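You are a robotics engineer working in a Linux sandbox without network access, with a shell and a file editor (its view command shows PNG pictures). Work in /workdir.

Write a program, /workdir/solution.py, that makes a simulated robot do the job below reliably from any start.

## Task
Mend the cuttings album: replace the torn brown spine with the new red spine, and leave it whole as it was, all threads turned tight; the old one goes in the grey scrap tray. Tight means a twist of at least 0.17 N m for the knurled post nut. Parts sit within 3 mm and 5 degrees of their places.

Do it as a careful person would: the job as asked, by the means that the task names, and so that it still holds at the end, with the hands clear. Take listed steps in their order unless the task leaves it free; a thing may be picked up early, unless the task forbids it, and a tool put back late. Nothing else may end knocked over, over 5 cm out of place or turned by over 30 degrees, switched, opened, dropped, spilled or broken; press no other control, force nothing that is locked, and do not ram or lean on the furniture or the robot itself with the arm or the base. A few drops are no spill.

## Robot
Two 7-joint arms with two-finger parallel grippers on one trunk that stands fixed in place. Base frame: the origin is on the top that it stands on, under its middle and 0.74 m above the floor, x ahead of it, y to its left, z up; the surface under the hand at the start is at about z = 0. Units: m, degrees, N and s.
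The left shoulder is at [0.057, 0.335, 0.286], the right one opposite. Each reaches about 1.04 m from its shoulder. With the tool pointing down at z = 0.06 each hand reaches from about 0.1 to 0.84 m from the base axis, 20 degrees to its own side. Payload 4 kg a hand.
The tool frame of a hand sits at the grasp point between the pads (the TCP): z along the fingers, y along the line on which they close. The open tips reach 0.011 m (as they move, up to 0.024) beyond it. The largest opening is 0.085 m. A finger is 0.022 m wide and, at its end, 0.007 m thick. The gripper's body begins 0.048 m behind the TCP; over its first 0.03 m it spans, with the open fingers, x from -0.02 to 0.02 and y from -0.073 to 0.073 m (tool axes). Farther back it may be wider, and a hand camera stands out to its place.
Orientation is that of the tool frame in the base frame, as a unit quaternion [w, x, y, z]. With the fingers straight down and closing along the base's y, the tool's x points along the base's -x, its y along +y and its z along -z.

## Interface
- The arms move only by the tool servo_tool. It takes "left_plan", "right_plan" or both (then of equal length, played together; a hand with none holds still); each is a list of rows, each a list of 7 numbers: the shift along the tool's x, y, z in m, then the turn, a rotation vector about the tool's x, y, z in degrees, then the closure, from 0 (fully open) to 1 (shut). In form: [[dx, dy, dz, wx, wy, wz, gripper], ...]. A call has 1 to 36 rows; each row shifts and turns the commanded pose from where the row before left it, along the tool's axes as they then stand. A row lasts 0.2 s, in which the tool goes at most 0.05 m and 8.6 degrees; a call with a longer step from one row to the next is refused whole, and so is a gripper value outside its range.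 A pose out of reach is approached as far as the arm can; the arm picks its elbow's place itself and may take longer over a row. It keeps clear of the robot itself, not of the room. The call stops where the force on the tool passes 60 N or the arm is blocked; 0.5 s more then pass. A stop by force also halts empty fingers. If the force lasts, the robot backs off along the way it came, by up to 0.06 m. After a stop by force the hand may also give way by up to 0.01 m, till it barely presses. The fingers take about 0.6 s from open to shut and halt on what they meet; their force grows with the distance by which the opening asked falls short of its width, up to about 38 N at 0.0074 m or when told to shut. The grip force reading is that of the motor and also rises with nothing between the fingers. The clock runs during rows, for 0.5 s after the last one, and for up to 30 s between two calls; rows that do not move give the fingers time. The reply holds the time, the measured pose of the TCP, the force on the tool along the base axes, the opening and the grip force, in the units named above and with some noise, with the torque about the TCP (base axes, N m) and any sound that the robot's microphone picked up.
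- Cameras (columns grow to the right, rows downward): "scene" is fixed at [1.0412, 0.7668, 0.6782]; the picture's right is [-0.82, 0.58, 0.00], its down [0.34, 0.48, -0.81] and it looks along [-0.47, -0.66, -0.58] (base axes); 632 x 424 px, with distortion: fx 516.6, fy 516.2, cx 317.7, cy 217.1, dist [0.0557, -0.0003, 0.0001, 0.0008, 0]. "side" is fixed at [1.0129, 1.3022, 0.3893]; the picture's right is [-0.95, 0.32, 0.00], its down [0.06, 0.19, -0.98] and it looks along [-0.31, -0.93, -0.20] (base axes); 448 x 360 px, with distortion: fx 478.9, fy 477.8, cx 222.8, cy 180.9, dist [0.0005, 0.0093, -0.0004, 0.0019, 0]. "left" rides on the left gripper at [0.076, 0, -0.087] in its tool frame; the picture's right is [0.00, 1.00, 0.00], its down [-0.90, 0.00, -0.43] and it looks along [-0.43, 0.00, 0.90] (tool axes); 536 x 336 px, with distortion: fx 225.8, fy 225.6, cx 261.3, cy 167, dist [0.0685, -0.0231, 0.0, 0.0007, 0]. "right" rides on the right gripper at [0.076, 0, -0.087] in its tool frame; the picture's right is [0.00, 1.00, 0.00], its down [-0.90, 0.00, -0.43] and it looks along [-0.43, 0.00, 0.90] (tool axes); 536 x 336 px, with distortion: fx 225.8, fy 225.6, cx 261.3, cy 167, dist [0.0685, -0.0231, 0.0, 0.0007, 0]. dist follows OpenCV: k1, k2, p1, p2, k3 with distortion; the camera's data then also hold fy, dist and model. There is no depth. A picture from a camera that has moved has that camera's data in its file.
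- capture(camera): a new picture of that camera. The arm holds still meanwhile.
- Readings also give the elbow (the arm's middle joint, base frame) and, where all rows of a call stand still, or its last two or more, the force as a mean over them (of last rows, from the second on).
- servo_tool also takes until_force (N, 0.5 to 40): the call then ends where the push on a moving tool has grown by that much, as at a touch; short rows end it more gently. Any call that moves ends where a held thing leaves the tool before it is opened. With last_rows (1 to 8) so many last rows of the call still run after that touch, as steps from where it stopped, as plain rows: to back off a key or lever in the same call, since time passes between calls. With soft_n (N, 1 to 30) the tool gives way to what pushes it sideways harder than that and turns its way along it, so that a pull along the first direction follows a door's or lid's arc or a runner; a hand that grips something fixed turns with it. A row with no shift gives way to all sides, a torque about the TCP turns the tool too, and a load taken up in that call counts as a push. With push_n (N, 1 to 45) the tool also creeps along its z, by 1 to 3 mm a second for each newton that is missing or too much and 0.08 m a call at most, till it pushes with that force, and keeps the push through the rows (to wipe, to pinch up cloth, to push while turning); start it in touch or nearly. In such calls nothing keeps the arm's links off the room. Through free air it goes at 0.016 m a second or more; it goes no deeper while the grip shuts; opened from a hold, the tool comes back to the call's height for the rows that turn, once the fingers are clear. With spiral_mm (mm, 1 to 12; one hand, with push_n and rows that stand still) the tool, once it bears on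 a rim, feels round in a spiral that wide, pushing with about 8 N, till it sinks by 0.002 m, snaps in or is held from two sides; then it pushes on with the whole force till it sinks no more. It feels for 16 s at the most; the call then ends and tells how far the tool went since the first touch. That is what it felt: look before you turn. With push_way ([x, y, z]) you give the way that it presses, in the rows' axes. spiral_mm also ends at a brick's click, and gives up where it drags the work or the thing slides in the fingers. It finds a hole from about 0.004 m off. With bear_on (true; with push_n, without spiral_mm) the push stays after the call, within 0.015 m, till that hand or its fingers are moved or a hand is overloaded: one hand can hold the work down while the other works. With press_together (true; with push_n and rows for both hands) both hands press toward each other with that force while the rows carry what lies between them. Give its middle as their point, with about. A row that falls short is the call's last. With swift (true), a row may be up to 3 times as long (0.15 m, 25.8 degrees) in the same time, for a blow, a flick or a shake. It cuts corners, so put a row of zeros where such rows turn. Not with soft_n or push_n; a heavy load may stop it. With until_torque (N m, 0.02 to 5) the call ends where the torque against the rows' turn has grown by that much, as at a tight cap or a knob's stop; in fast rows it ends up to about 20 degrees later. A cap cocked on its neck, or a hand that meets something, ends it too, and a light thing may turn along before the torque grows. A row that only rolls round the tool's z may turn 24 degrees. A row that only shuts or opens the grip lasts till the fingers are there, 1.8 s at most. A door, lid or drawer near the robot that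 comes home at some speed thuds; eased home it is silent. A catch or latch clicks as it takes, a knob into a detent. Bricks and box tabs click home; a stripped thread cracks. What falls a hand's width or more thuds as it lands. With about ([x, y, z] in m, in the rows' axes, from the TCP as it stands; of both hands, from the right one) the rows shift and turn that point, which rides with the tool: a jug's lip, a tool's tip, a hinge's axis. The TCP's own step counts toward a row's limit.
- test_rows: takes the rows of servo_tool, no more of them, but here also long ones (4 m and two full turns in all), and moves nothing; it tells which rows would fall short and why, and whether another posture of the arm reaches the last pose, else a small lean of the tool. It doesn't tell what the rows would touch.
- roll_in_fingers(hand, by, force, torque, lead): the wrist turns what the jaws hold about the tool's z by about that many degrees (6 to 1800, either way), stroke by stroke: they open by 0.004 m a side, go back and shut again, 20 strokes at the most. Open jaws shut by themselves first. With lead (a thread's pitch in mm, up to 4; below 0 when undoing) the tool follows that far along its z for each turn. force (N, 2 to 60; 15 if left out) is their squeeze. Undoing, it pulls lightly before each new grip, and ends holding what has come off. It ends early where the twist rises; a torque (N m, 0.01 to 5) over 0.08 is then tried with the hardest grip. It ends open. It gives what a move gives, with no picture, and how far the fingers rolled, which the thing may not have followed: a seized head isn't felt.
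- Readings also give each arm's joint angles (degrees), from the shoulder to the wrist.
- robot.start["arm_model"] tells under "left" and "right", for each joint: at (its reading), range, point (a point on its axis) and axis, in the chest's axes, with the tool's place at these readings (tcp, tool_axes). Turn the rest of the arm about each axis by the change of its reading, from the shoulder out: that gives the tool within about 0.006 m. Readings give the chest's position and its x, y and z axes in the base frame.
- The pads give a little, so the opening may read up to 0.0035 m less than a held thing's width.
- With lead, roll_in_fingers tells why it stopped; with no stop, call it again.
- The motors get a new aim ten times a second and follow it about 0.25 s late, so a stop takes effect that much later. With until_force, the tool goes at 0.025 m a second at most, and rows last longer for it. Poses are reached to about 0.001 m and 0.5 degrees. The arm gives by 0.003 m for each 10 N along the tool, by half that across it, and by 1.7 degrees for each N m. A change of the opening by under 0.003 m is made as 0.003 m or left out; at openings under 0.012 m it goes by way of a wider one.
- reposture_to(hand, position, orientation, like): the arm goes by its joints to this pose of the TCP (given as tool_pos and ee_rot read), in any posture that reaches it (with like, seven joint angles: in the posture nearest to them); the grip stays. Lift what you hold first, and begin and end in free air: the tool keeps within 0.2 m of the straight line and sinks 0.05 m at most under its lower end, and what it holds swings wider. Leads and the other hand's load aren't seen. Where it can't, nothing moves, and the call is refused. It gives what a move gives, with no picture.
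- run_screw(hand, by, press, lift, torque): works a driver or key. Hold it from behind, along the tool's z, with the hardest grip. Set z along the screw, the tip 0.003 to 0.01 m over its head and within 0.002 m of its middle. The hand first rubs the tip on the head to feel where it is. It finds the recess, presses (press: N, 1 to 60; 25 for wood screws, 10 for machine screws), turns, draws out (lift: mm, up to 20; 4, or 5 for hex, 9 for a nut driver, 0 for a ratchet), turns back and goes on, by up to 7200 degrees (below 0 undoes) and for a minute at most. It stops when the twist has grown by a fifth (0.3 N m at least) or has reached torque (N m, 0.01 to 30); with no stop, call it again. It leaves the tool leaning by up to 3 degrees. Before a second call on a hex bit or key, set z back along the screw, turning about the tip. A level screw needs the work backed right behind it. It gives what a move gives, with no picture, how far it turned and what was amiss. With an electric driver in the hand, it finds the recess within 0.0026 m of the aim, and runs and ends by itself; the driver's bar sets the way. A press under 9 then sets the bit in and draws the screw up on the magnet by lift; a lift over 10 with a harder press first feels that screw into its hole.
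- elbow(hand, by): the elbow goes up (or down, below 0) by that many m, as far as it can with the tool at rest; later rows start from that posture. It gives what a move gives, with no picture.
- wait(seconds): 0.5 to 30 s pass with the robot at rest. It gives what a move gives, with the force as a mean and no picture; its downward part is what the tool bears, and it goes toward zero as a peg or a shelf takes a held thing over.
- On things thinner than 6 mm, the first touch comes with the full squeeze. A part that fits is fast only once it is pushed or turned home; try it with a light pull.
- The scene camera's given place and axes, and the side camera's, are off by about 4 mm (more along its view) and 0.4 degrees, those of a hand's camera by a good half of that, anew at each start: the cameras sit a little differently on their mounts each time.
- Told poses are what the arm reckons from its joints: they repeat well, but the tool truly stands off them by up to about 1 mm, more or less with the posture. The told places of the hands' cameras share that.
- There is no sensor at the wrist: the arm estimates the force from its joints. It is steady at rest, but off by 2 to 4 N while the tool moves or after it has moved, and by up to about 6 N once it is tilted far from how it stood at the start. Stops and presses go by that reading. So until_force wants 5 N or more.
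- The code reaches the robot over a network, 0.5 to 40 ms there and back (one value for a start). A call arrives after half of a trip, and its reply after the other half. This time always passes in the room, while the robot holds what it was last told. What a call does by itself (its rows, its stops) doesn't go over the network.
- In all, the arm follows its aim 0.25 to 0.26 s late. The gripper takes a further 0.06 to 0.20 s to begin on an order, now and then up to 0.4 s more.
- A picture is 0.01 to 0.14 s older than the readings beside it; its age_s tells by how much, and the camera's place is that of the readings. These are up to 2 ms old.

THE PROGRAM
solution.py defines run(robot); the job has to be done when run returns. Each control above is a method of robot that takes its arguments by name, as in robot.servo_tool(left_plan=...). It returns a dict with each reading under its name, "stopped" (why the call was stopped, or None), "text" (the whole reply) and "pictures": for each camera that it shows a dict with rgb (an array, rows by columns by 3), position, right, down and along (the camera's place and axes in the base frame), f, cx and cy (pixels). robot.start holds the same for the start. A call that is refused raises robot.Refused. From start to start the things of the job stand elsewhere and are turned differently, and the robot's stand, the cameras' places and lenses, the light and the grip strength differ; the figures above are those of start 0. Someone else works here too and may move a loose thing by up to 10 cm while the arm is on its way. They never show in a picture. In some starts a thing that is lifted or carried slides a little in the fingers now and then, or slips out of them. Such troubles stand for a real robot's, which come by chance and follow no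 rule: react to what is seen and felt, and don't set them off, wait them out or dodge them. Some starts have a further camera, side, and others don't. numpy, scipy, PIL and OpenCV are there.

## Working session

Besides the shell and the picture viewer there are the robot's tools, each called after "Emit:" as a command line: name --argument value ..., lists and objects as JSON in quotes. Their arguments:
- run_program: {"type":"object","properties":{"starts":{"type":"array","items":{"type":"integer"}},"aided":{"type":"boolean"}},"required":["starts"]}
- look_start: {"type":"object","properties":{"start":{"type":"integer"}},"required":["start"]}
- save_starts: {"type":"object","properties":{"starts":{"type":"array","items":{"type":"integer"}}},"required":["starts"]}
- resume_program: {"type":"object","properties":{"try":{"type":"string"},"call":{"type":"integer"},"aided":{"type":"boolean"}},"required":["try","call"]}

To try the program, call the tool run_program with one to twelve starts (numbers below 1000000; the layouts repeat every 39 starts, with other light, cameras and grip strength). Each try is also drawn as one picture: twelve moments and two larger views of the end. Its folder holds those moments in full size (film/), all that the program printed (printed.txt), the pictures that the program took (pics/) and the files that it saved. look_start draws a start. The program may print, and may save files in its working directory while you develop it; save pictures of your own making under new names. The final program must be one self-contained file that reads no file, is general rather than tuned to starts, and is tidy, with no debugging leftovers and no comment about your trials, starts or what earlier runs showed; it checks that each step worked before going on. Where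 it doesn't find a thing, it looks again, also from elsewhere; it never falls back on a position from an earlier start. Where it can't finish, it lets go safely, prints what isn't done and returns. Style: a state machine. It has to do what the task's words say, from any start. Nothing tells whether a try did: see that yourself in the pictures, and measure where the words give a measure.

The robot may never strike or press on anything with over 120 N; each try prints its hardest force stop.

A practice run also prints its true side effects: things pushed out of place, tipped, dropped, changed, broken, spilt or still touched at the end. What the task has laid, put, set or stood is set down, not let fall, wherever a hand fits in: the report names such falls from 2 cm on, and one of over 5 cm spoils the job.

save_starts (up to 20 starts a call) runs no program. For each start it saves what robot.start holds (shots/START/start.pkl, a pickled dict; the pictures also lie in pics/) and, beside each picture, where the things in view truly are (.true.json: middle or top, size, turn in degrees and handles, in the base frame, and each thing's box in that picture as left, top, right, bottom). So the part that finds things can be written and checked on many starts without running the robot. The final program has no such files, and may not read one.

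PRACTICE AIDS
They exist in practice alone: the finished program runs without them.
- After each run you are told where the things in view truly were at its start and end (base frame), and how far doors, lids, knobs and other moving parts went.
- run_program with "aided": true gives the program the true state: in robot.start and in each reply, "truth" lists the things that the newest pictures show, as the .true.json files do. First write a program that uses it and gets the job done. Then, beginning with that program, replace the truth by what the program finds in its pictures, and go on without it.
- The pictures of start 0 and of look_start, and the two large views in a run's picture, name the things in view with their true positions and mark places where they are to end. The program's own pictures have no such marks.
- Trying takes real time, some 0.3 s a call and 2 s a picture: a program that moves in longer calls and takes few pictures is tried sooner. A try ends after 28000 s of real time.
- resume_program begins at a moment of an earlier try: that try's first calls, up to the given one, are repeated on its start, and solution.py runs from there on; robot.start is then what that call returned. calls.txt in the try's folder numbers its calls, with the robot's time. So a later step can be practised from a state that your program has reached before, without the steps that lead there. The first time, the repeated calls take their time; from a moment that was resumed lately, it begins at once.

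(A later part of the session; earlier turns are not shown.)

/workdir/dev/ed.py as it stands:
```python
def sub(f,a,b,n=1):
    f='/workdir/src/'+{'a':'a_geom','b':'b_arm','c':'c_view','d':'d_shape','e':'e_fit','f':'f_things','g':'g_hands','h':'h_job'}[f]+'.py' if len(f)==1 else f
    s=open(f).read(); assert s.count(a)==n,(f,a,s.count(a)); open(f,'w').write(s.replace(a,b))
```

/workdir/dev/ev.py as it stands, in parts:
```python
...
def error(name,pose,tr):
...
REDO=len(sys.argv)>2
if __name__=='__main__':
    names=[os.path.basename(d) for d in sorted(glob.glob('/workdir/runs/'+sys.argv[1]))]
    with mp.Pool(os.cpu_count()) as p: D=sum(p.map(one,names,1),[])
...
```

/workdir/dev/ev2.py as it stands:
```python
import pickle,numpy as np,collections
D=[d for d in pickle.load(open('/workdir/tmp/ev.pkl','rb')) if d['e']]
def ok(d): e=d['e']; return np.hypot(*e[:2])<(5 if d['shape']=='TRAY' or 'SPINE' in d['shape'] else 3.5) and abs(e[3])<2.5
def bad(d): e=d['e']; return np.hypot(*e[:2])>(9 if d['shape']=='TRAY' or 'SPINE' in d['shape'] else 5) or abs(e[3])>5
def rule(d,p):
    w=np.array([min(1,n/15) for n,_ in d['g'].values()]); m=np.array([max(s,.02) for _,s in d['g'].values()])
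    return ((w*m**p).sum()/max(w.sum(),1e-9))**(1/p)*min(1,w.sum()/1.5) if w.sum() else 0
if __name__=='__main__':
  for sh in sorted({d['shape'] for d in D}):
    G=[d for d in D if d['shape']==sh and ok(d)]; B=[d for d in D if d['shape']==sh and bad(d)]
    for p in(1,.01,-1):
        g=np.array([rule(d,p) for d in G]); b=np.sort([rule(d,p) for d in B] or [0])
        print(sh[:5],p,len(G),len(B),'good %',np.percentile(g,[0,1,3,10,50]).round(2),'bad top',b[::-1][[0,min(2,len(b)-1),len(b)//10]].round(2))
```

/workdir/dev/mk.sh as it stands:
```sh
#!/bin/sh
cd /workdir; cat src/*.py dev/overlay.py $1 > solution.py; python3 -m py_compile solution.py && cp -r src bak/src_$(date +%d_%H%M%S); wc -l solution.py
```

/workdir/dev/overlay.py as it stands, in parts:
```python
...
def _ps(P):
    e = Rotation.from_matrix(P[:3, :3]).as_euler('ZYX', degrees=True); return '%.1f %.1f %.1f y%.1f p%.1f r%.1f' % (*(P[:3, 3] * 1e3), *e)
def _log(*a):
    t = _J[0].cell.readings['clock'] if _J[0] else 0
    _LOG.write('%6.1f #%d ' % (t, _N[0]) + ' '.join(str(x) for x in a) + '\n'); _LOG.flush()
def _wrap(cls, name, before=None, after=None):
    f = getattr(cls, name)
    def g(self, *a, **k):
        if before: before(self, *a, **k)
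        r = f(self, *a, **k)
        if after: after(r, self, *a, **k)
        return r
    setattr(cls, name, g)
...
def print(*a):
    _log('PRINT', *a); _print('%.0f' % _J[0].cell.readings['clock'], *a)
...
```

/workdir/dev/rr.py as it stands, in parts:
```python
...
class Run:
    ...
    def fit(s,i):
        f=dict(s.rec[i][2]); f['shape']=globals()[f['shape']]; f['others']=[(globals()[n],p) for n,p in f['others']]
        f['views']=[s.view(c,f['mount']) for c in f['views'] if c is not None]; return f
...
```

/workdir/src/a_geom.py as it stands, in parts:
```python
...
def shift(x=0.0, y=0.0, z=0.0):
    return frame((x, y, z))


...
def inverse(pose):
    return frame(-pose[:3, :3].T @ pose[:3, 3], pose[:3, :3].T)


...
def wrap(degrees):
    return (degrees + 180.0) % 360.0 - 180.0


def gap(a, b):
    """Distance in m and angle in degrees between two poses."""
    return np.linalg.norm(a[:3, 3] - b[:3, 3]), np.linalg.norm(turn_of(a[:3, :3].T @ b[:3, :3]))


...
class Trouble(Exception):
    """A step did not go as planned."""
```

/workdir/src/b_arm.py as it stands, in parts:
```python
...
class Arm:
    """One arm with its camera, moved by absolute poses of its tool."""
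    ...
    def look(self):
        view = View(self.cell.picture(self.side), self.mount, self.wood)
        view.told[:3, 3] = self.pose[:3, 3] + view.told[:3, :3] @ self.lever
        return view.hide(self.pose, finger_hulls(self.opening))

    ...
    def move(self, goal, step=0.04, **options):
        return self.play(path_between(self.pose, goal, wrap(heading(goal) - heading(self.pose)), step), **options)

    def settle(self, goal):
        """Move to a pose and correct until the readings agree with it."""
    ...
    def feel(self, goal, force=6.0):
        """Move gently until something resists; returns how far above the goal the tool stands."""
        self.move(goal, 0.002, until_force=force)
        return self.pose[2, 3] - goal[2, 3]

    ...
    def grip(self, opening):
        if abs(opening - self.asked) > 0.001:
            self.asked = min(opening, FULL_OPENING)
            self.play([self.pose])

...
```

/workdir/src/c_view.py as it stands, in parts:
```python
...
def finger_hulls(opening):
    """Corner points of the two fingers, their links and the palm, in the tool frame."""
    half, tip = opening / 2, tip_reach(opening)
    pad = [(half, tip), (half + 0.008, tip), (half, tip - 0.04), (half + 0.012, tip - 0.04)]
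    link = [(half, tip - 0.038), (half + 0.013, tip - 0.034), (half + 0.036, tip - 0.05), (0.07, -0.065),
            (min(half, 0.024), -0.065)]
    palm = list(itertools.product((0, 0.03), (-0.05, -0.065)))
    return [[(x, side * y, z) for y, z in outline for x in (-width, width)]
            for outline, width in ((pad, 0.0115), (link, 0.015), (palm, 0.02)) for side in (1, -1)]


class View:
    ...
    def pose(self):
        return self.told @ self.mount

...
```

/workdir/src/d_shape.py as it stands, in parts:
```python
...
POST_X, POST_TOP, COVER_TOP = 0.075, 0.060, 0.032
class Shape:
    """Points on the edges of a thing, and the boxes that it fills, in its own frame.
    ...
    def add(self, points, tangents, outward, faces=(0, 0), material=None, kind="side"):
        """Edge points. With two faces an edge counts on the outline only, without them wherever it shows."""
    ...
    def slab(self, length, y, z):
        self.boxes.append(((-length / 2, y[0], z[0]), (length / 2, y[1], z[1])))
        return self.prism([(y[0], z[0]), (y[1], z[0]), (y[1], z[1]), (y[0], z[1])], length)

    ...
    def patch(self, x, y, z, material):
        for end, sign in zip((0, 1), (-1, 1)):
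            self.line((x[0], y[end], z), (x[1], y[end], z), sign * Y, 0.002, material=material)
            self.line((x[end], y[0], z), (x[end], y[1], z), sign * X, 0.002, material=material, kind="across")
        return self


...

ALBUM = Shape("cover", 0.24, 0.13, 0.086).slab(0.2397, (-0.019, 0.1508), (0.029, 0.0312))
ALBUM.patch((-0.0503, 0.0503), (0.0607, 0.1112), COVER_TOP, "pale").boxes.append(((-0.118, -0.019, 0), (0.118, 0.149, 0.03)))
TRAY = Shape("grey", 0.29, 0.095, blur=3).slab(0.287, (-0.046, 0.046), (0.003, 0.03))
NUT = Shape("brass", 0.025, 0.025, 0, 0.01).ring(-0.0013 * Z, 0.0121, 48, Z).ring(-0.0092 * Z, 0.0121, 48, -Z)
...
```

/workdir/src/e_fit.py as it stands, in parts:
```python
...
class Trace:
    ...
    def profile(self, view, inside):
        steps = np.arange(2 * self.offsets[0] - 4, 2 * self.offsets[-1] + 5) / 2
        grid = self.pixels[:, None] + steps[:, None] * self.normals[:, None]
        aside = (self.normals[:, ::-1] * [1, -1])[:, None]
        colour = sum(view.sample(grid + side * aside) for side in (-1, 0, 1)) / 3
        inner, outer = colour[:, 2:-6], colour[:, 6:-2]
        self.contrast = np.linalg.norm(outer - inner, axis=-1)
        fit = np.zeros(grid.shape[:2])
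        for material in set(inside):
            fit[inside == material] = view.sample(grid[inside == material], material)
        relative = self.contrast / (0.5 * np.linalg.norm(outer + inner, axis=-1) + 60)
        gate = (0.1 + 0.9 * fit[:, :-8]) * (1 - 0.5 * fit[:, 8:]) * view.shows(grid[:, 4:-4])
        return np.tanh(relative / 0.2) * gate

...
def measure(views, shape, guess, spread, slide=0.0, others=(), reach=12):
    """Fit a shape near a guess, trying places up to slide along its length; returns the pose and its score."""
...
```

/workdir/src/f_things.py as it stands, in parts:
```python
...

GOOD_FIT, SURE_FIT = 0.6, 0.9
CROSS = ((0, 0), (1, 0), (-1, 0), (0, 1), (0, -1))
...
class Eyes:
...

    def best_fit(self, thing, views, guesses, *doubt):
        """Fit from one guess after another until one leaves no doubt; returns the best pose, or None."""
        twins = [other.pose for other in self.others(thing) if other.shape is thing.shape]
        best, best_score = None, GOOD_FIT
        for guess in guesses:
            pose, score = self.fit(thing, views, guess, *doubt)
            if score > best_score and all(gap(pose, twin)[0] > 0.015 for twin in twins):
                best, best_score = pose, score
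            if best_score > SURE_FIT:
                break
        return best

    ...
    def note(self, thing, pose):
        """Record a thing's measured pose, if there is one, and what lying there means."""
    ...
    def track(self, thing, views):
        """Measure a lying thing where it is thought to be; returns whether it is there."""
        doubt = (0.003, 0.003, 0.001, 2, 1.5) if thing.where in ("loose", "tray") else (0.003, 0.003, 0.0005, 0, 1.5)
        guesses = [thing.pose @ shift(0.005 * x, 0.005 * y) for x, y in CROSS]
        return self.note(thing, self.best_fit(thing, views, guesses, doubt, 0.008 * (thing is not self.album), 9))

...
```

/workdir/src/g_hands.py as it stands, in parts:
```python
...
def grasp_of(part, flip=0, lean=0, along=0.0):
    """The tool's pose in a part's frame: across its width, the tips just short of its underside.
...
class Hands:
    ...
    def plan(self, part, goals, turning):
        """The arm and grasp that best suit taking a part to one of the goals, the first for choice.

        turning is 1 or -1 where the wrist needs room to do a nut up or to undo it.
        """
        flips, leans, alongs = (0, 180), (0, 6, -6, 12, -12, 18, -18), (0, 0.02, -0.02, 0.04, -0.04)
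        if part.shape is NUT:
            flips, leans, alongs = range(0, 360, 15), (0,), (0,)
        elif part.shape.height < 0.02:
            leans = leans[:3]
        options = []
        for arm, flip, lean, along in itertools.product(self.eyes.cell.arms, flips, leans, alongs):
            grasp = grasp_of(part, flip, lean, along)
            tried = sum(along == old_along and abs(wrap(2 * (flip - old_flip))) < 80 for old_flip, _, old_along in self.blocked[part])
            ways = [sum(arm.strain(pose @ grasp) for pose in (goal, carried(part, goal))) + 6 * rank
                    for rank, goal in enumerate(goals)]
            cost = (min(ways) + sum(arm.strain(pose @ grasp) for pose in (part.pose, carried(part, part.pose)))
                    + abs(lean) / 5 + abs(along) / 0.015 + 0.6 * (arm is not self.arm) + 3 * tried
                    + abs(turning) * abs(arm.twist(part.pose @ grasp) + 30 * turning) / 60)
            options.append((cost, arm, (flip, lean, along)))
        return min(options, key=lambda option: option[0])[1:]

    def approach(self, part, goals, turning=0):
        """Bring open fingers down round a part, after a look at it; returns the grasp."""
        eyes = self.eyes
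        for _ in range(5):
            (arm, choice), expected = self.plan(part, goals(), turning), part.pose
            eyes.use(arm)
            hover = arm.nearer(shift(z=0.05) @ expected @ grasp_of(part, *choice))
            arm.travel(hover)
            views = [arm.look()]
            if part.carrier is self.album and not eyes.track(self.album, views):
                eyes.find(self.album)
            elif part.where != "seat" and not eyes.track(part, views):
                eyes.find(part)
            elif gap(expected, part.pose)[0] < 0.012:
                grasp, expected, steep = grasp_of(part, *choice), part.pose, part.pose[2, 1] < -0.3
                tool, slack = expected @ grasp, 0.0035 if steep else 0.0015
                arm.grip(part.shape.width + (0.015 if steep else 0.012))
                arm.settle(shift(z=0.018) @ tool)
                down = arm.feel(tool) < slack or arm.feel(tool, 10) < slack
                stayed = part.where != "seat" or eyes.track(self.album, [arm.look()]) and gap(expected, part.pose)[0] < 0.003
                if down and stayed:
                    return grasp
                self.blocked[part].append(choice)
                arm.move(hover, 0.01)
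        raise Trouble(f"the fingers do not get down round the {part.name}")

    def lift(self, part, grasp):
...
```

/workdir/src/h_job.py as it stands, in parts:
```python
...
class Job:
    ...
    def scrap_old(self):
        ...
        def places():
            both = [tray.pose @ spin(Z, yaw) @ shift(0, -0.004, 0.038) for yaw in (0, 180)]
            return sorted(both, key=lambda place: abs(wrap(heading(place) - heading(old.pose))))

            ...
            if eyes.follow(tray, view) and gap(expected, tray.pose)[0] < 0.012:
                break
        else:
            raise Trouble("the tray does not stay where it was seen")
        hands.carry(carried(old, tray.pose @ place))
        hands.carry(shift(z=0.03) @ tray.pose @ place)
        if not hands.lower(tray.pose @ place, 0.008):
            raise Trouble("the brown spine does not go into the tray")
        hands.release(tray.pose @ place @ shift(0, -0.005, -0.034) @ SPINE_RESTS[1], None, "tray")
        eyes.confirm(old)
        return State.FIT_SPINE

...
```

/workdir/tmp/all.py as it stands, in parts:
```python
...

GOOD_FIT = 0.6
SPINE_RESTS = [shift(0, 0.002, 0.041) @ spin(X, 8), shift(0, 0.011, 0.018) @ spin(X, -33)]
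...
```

View /workdir/tmp/a.png

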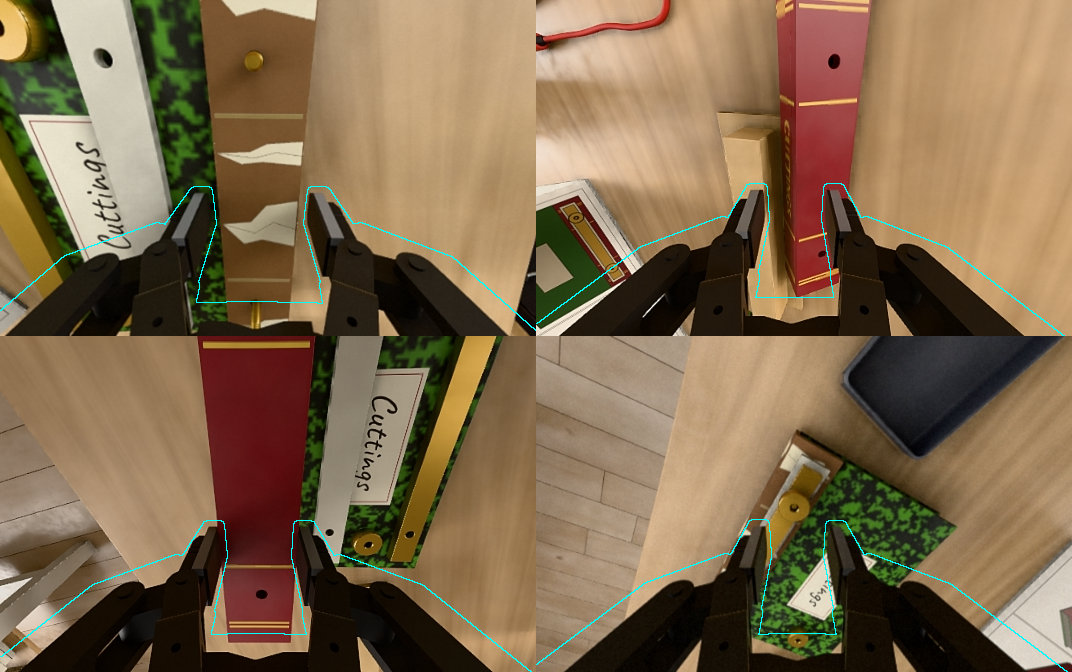

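View /workdir/tmp/b.png

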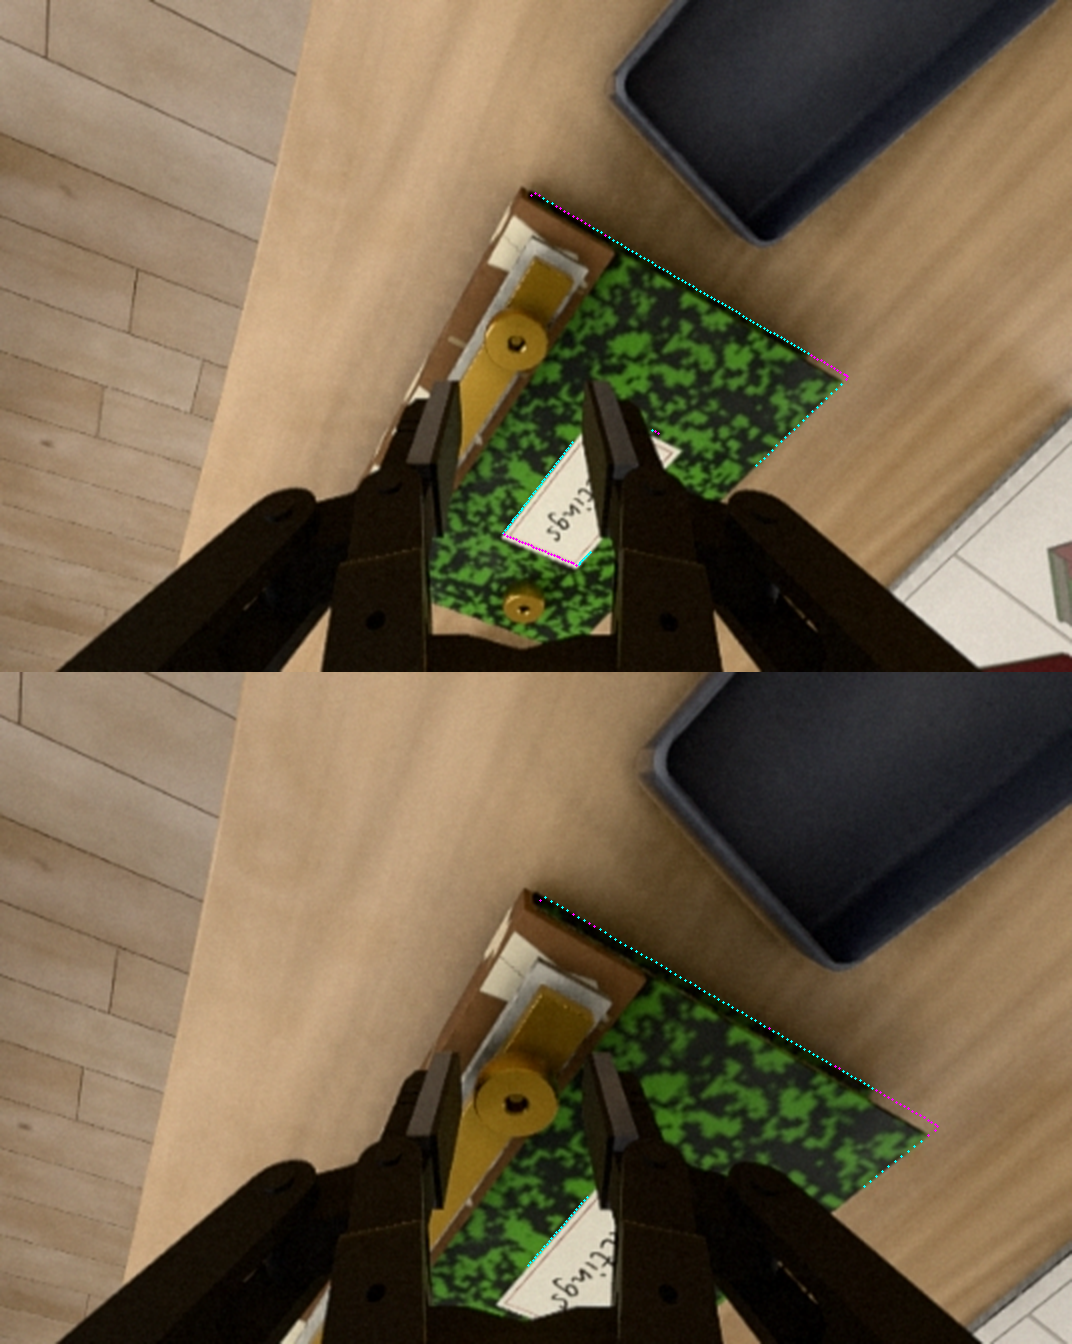

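```bash
cd /workdir; python3 - <<'E'
exec(open('/workdir/dev/ed.py').read())
sub('c','(-0.05, -0.065)))','(-0.056, -0.065)))')
E
cat > dev/eva.py <<'E'
"""redo the first album fit of each tracked view with variants of the model"""
exec(open('/workdir/dev/ev.py').read().split("def one")[0])
def label(s): s.patch((-0.0503, 0.0503), (0.0607, 0.1112), COVER_TOP, "pale"); return s
def variants():
    V={'top':ALBUM}
    V['solid']=label(Shape("cover",.24,.13,.086).slab(0.2397,(-0.019,0.1508),(0.001,0.0312)))
    b=label(Shape("cover",.24,.13,.086).slab(0.2397,(-0.019,0.1508),(0.029,0.0312)).slab(0.2397,(-0.019,0.1508),(0.001,0.003))); b.boxes.append(((-0.118,-0.019,0),(0.118,0.149,0.03))); V['both']=b
    return V
def one(name):
    R=Run(name); T={c:d for k,c,d in R.rec if k=='truth'}; seen=set(); out=[]; V=variants()
    for i,(k,c,d) in enumerate(R.rec):
        if k!='fit' or d['shape']!='ALBUM' or c in seen or d['reach']!=9: continue
        seen.add(c); f=R.fit(i); tr=T.get(d['views'][-1],[]); e0=error('ALBUM',d['guess'],tr)
        if e0 is None or np.hypot(*e0[:2])>6: continue
        row=dict(run=name,i=i,side=R.v[d['views'][0]]['side'],e0=e0)
        for n,sh in V.items():
            row[n]=[]
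            for x,y in CROSS[:3]:
                p,s=measure(f['views'],sh,d['guess']@shift(.005*x,.005*y),d['spread'],0,f['others'],9); row[n].append((s,error('ALBUM',p,tr)))
        out.append(row)
    return out
if __name__=='__main__':
    names=[os.path.basename(d) for d in sorted(glob.glob('/workdir/runs/'+sys.argv[1]))]
    with mp.Pool(2) as p: D=sum(p.map(one,names,1),[])
    pickle.dump(D,open('/workdir/tmp/eva.pkl','wb'))
    for n in variants():
        def pick(r):
            best=r[n][0]
            for c in r[n][1:]:
                if best[0]<=.9 and c[0]>best[0]: best=c
            return best
        S=np.array([pick(r)[0] for r in D]); E=np.array([pick(r)[1] for r in D])
        for key in {(r['run'],r['side']) for r in D}:
            m=np.array([(r['run'],r['side'])==key for r in D]); E[m]-=np.median(E[m],0)
        print(n,len(S),'score',np.percentile(S,[0,1,3,10,50]).round(2),'|x|',np.percentile(abs(E[:,0]),[50,90,97,99,100]).round(1),'|y|',np.percentile(abs(E[:,1]),[50,90,97,99,100]).round(1),'n>2',(np.hypot(*E[:,:2].T)>2).sum())
E
time python3 dev/eva.py '01[56]*'
```

```text
top 1055 score [0.74 0.79 0.85 0.89 0.99] |x| [0.2 0.7 1.3 2.5 3.9] |y| [0.2 0.6 1.  1.1 2. ] n>2 21
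solid 1055 score [0.69 0.79 0.85 0.89 0.99] |x| [0.2 0.6 0.8 1.1 4.6] |y| [0.2 0.6 1.  1.1 2. ] n>2 5
both 1055 score [0.7  0.79 0.85 0.9  0.99] |x| [0.2 0.6 0.8 1.  3.9] |y| [0.2 0.6 1.  1.1 2. ] n>2 3
real	1m26.736s
user	2m45.388s
sys	0m0.562s
```

```bash
cd /workdir; python3 - <<'E'
exec(open('/workdir/dev/ed.py').read())
sub('d','''ALBUM = Shape("cover", 0.24, 0.13, 0.086).slab(0.2397, (-0.019, 0.1508), (0.029, 0.0312))
ALBUM.patch((-0.0503, 0.0503), (0.0607, 0.1112), COVER_TOP, "pale").boxes.append(((-0.118, -0.019, 0), (0.118, 0.149, 0.03)))
''','''def album_block():
    """Two boards with the leaves between them, and the label."""
    shape = Shape("cover", 0.24, 0.13, 0.086).patch((-0.0503, 0.0503), (0.0607, 0.1112), COVER_TOP, "pale")
    for board in ((0.001, 0.003), (0.029, 0.0312)):
        shape.slab(0.2397, (-0.019, 0.1508), board)
    shape.boxes.append(((-0.118, -0.019, 0), (0.118, 0.149, 0.03)))
    return shape


ALBUM = album_block()
''')
import pickle,numpy as np
D=pickle.load(open('/workdir/tmp/eva.pkl','rb'))
for r in D:
    c=r['both']; best=c[0]
    for q in c[1:]:
        if best[0]<=.9 and q[0]>best[0]: best=q
    if np.hypot(*(np.array(best[1])-r['e0'])[:2])>2.3 and np.hypot(*best[1][:2])>2.5 or best[0]<.78: print(r['run'],r['i'],np.round(r['e0'],1),[(round(s,2),np.round(e[:2],1).tolist()) for s,e in c])
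E
```

```text
015_start41 137 [-0.5  0.2  0.  -0.2] [(np.float64(0.75), [-1.3, -0.7]), (np.float64(0.77), [-1.3, -0.6]), (np.float64(0.77), [-1.3, -0.6])]
015_start43 143 [-0.1 -0.4  0.   0.7] [(np.float64(0.75), [-0.0, -0.4]), (np.float64(0.75), [-0.0, -0.4]), (np.float64(0.75), [-0.0, -0.4])]
015_start48 454 [-0.1  0.2 -0.   0.3] [(np.float64(0.7), [0.1, 1.0]), (np.float64(0.7), [0.1, 1.0]), (np.float64(0.7), [0.1, 1.0])]
015_start61 136 [0.7 0.2 0.  0.1] [(np.float64(0.74), [0.1, -0.5]), (np.float64(0.74), [0.1, -0.5]), (np.float64(0.74), [0.1, -0.5])]
015_start61 216 [ 0.2  0.3  0.  -0.1] [(np.float64(0.78), [0.8, -0.2]), (np.float64(0.78), [0.8, -0.2]), (np.float64(0.78), [0.8, -0.2])]
015_start71 93 [ 0.7 -0.7  0.  -0.3] [(np.float64(0.85), [-1.4, -2.2]), (np.float64(0.59), [2.5, -2.2]), (np.float64(0.85), [-1.4, -2.2])]
016_start40 116 [ 0.3 -0.2 -0.   0.1] [(np.float64(0.89), [0.2, -0.3]), (np.float64(0.97), [4.1, -0.1]), (np.float64(0.68), [-3.7, -0.1])]
016_start42 148 [-0.9 -0.7  0.   0.3] [(np.float64(0.76), [-1.0, -0.5]), (np.float64(0.76), [-1.0, -0.5]), (np.float64(0.76), [-1.0, -0.6])]
016_start42 217 [0.8 0.  0.  0.1] [(np.float64(0.74), [-0.9, -0.6]), (np.float64(0.74), [-0.9, -0.6]), (np.float64(0.73), [-0.9, -0.6])]
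016_start47 133 [ 0.3  0.   0.  -0.1] [(np.float64(0.85), [0.1, -0.5]), (np.float64(0.68), [8.1, -0.3]), (np.float64(0.96), [-3.6, -0.4])]
```

```bash
cd /workdir; cp src/e_fit.py tmp/e_keep.py; sed -i 's/^def variants():/def variants():\n    return {"top":ALBUM}/' dev/eva.py; python3 - <<'E'
exec(open('/workdir/dev/ed.py').read())
sub('e','(1 - 0.5 * fit[:, 8:])','(1 - np.where(inside == "pale", 0.8, 0.5)[:, None] * fit[:, 8:])')
E
python3 dev/eva.py '01[56]*'; python3 dev/ev.py '016*' redo; python3 dev/ev2.py | grep " 1 "; cp src/e_fit.py tmp/e_new.py; cp tmp/e_keep.py src/e_fit.py;  python3 dev/ev.py '016*' redo; python3 dev/ev2.py | grep " 1 "
```

```text
top 1055 score [0.69 0.79 0.84 0.89 0.98] |x| [0.2 0.6 0.8 1.  3.9] |y| [0.2 0.6 1.  1.1 2. ] n>2 4
2328
ALBUM 1 808 11 good % [0.56 0.7  0.79 0.86 0.98] bad top [0.68 0.6  0.66]
BAR 1 234 39 good % [0.46 0.51 0.56 0.65 0.99] bad top [0.79 0.78 0.7 ]
BROWN 1 140 7 good % [0.25 0.36 0.55 0.7  0.89] bad top [0.37 0.37 0.37]
NUT 1 422 149 good % [0.   0.   0.   0.61 0.88] bad top [0.75 0.7  0.47]
RED_S 1 157 23 good % [0.34 0.44 0.6  0.81 0.95] bad top [0.74 0.71 0.71]
STRIP 1 190 1 good % [0.28 0.55 0.62 0.86 0.95] bad top [0.59 0.59 0.59]
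STRIP 0.01 190 1 good % [0.15 0.54 0.6  0.86 0.95] bad top [0.57 0.57 0.57]
STRIP -1 190 1 good % [0.06 0.54 0.59 0.86 0.94] bad top [0.55 0.55 0.55]
TRAY 1 24 1 good % [0.93 0.93 0.95 0.96 0.99] bad top [0.99 0.99 0.99]
TRAY 0.01 24 1 good % [0.93 0.93 0.94 0.96 0.99] bad top [0.99 0.99 0.99]
TRAY -1 24 1 good % [0.93 0.93 0.94 0.96 0.99] bad top [0.99 0.99 0.99]
2328
ALBUM 1 804 10 good % [0.61 0.7  0.8  0.86 0.98] bad top [0.68 0.61 0.66]
BAR 1 234 39 good % [0.46 0.51 0.56 0.65 0.99] bad top [0.79 0.78 0.7 ]
BROWN 1 140 7 good % [0.25 0.36 0.55 0.7  0.89] bad top [0.37 0.37 0.37]
NUT 1 422 149 good % [0.   0.   0.   0.61 0.88] bad top [0.75 0.7  0.47]
RED_S 1 157 23 good % [0.34 0.44 0.6  0.81 0.95] bad top [0.74 0.71 0.71]
STRIP 1 189 1 good % [0.41 0.44 0.66 0.89 0.97] bad top [0.63 0.63 0.63]
STRIP 0.01 189 1 good % [0.21 0.44 0.65 0.88 0.97] bad top [0.62 0.62 0.62]
STRIP -1 189 1 good % [0.06 0.43 0.65 0.88 0.97] bad top [0.6 0.6 0.6]
TRAY 1 24 1 good % [0.93 0.93 0.95 0.96 0.99] bad top [0.99 0.99 0.99]
TRAY 0.01 24 1 good % [0.93 0.93 0.94 0.96 0.99] bad top [0.99 0.99 0.99]
TRAY -1 24 1 good % [0.93 0.93 0.94 0.96 0.99] bad top [0.99 0.99 0.99]
```

```bash
cd /workdir; python3 - <<'E'
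exec(open('/workdir/dev/ed.py').read())
sub('f','''    def best_fit(self, thing, views, guesses, *doubt):
        """Fit from one guess after another until one leaves no doubt; returns the best pose, or None."""''','''    def best_fit(self, thing, views, guesses, *doubt, enough=0.9):
        """Fit from one guess after another until one scores enough; returns the best pose, or None."""''')
sub('f','if best_score > SURE_FIT:','if best_score > enough:')
sub('f','GOOD_FIT, SURE_FIT = 0.6, 0.9','GOOD_FIT = 0.6')
sub('f','''        return self.note(thing, self.best_fit(thing, views, guesses, doubt, 0.008 * (thing is not self.album), 9))''','''        slide = 0.008 * (thing is not self.album)
        return self.note(thing, self.best_fit(thing, views, guesses, doubt, slide, 9, enough=0.8))''')
sub('g','(0, 0.02, -0.02, 0.04, -0.04)','(0, 0.02, -0.02, 0.04, -0.04, 0.06, -0.06)')
sub('g','''            tried = sum(along == old_along and abs(wrap(2 * (flip - old_flip))) < 80 for old_flip, _, old_along in self.blocked[part])
''','''            tried = sum(max(0, 1 - abs(along - old_along) / 0.04 - abs(wrap(2 * (flip - old_flip))) / 120)
                        for old_flip, _, old_along in self.blocked[part])
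''')
sub('g','+ 3 * tried','+ 9 * tried')
sub('g','''                grasp, expected, steep = grasp_of(part, *choice), part.pose, part.pose[2, 1] < -0.3
                tool, slack = expected @ grasp, 0.0035 if steep else 0.0015
                arm.grip(part.shape.width + (0.015 if steep else 0.012))
                arm.settle(shift(z=0.018) @ tool)
                down = arm.feel(tool) < slack or arm.feel(tool, 10) < slack
                stayed = part.where != "seat" or eyes.track(self.album, [arm.look()]) and gap(expected, part.pose)[0] < 0.003
                if down and stayed:
                    return grasp
                self.blocked[part].append(choice)
                arm.move(hover, 0.01)
        raise Trouble(f"the fingers do not get down round the {part.name}")
''','''                grasp, expected = grasp_of(part, *choice), part.pose
                if not self.descend(part, grasp):
                    self.blocked[part].append(choice)
                elif part.where != "seat" or eyes.track(self.album, [arm.look()]) and gap(expected, part.pose)[0] < 0.003:
                    self.blocked[part].clear()
                    return grasp
                arm.move(hover, 0.01)
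        raise Trouble(f"the fingers do not get down round the {part.name}")

    def descend(self, part, grasp):
        """Lower the open fingers to a grasp, narrowing them if they meet something; returns whether they got there."""
        arm, tool = self.arm, part.pose @ grasp
        span, slack = part.shape.width + 0.015 * abs(grasp[2, 1]), 0.0015 + 0.006 * abs(tool[2, 1])
        arm.grip(span + 0.0115)
        arm.settle(shift(z=0.018) @ tool)
        if arm.feel(tool) < slack:
            return True
        arm.grip(span + 0.005)
        return arm.feel(tool, 10) < slack
''')
sub('h','shift(0, -0.004, 0.038)','shift(0, 0.004, 0.038)')
sub('h','shift(0, -0.005, -0.034)','shift(0, -0.008, -0.034)')
E
python3 - <<'E'
import pickle,glob,numpy as np
for d in sorted(glob.glob('/workdir/runs/01[56]*')):
    T=[(c,x) for k,c,x in pickle.load(open(d+'/rec.pkl','rb')) if k=='truth']; last={}
    for c,tr in T:
        for t in tr:
            if t['name'] in('new red spine','grey scrap tray','green album block') and 'centre' in t:
                p=np.array(t['centre']); q=last.get(t['name'])
                if q is not None and p[2]<.035 and q[2]<.035 and .008<np.linalg.norm(p-q)<.15: print(d[-7:],c,t['name'],q,p)
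                last[t['name']]=p
E
```

```text
start69 279 new red spine [0.566 0.226 0.023] [0.652 0.225 0.004]
```

```bash
cd /workdir; cat > dev/drop.py <<'E'


# ================================================================ dev: practise recovery by letting parts go at random
_RNG = [None]; _MODE = [None]; _DROPS = collections.Counter()
def _lifting(self, part, grasp):
    if _RNG[0] is None: _RNG[0] = np.random.default_rng(int(abs(self.album.pose[:3].sum()) * 1e7))
    r = _RNG[0]; _MODE[0] = None
    if sum(_DROPS.values()) < 7 and _DROPS[part] < 2 and r.random() < (0.6 if part.shape.height > 0.02 else 0.42):
        _MODE[0] = r.choice(['hoist', 'carry', 'end'], p=[.1, .78, .12])
_wrap(Hands, 'lift', before=_lifting)
_play = Arm.play
def _dropping(self, poses, **o):
    r, m = _RNG[0], _MODE[0]
    if self.load and m and len(poses) > 2:
        way = poses[-1][:3, 3] - self.pose[:3, 3]; k = None
        if m == 'hoist' and o and way[2] > 0: k = r.integers(len(poses) // 2, len(poses))
        if m == 'carry' and not o and np.hypot(*way[:2]) > 0.015 and r.random() < 0.6: k = r.integers(1, len(poses))
        if m != 'hoist' and o and way[2] < 0 and self.load.shape is not NUT: k = 1
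        if k is not None:
            _MODE[0] = None; part, asked = self.load, self.asked; _DROPS[part] += 1
            _play(self, list(poses[:k]), **o)
            _log('  DROP', part.name, m, 'in album frame', _ps(inverse(_J[0].eyes.album.pose) @ part.pose))
            self.load = None; self.asked = self.opening + 0.007; _play(self, [self.pose]); _play(self, [self.pose])
            self.asked = asked; self.load = part; _play(self, [self.pose])
            return _play(self, list(poses[k:]), **o)
    return _play(self, poses, **o)
Arm.play = _dropping
E
python3 dev/mock.py 4 2>&1 | tail -3; sh dev/mk.sh dev/drop.py
```

```text
4 t906 long 0.724 short 0.427 tw 115 base 0.30 leaf 0.05 ham 0.03 wall 0.17 nut:l nut:l bar:l str:l bro:r red:ld18 red:l str:l bar:l nut:l nut:l 
1401 solution.py
```

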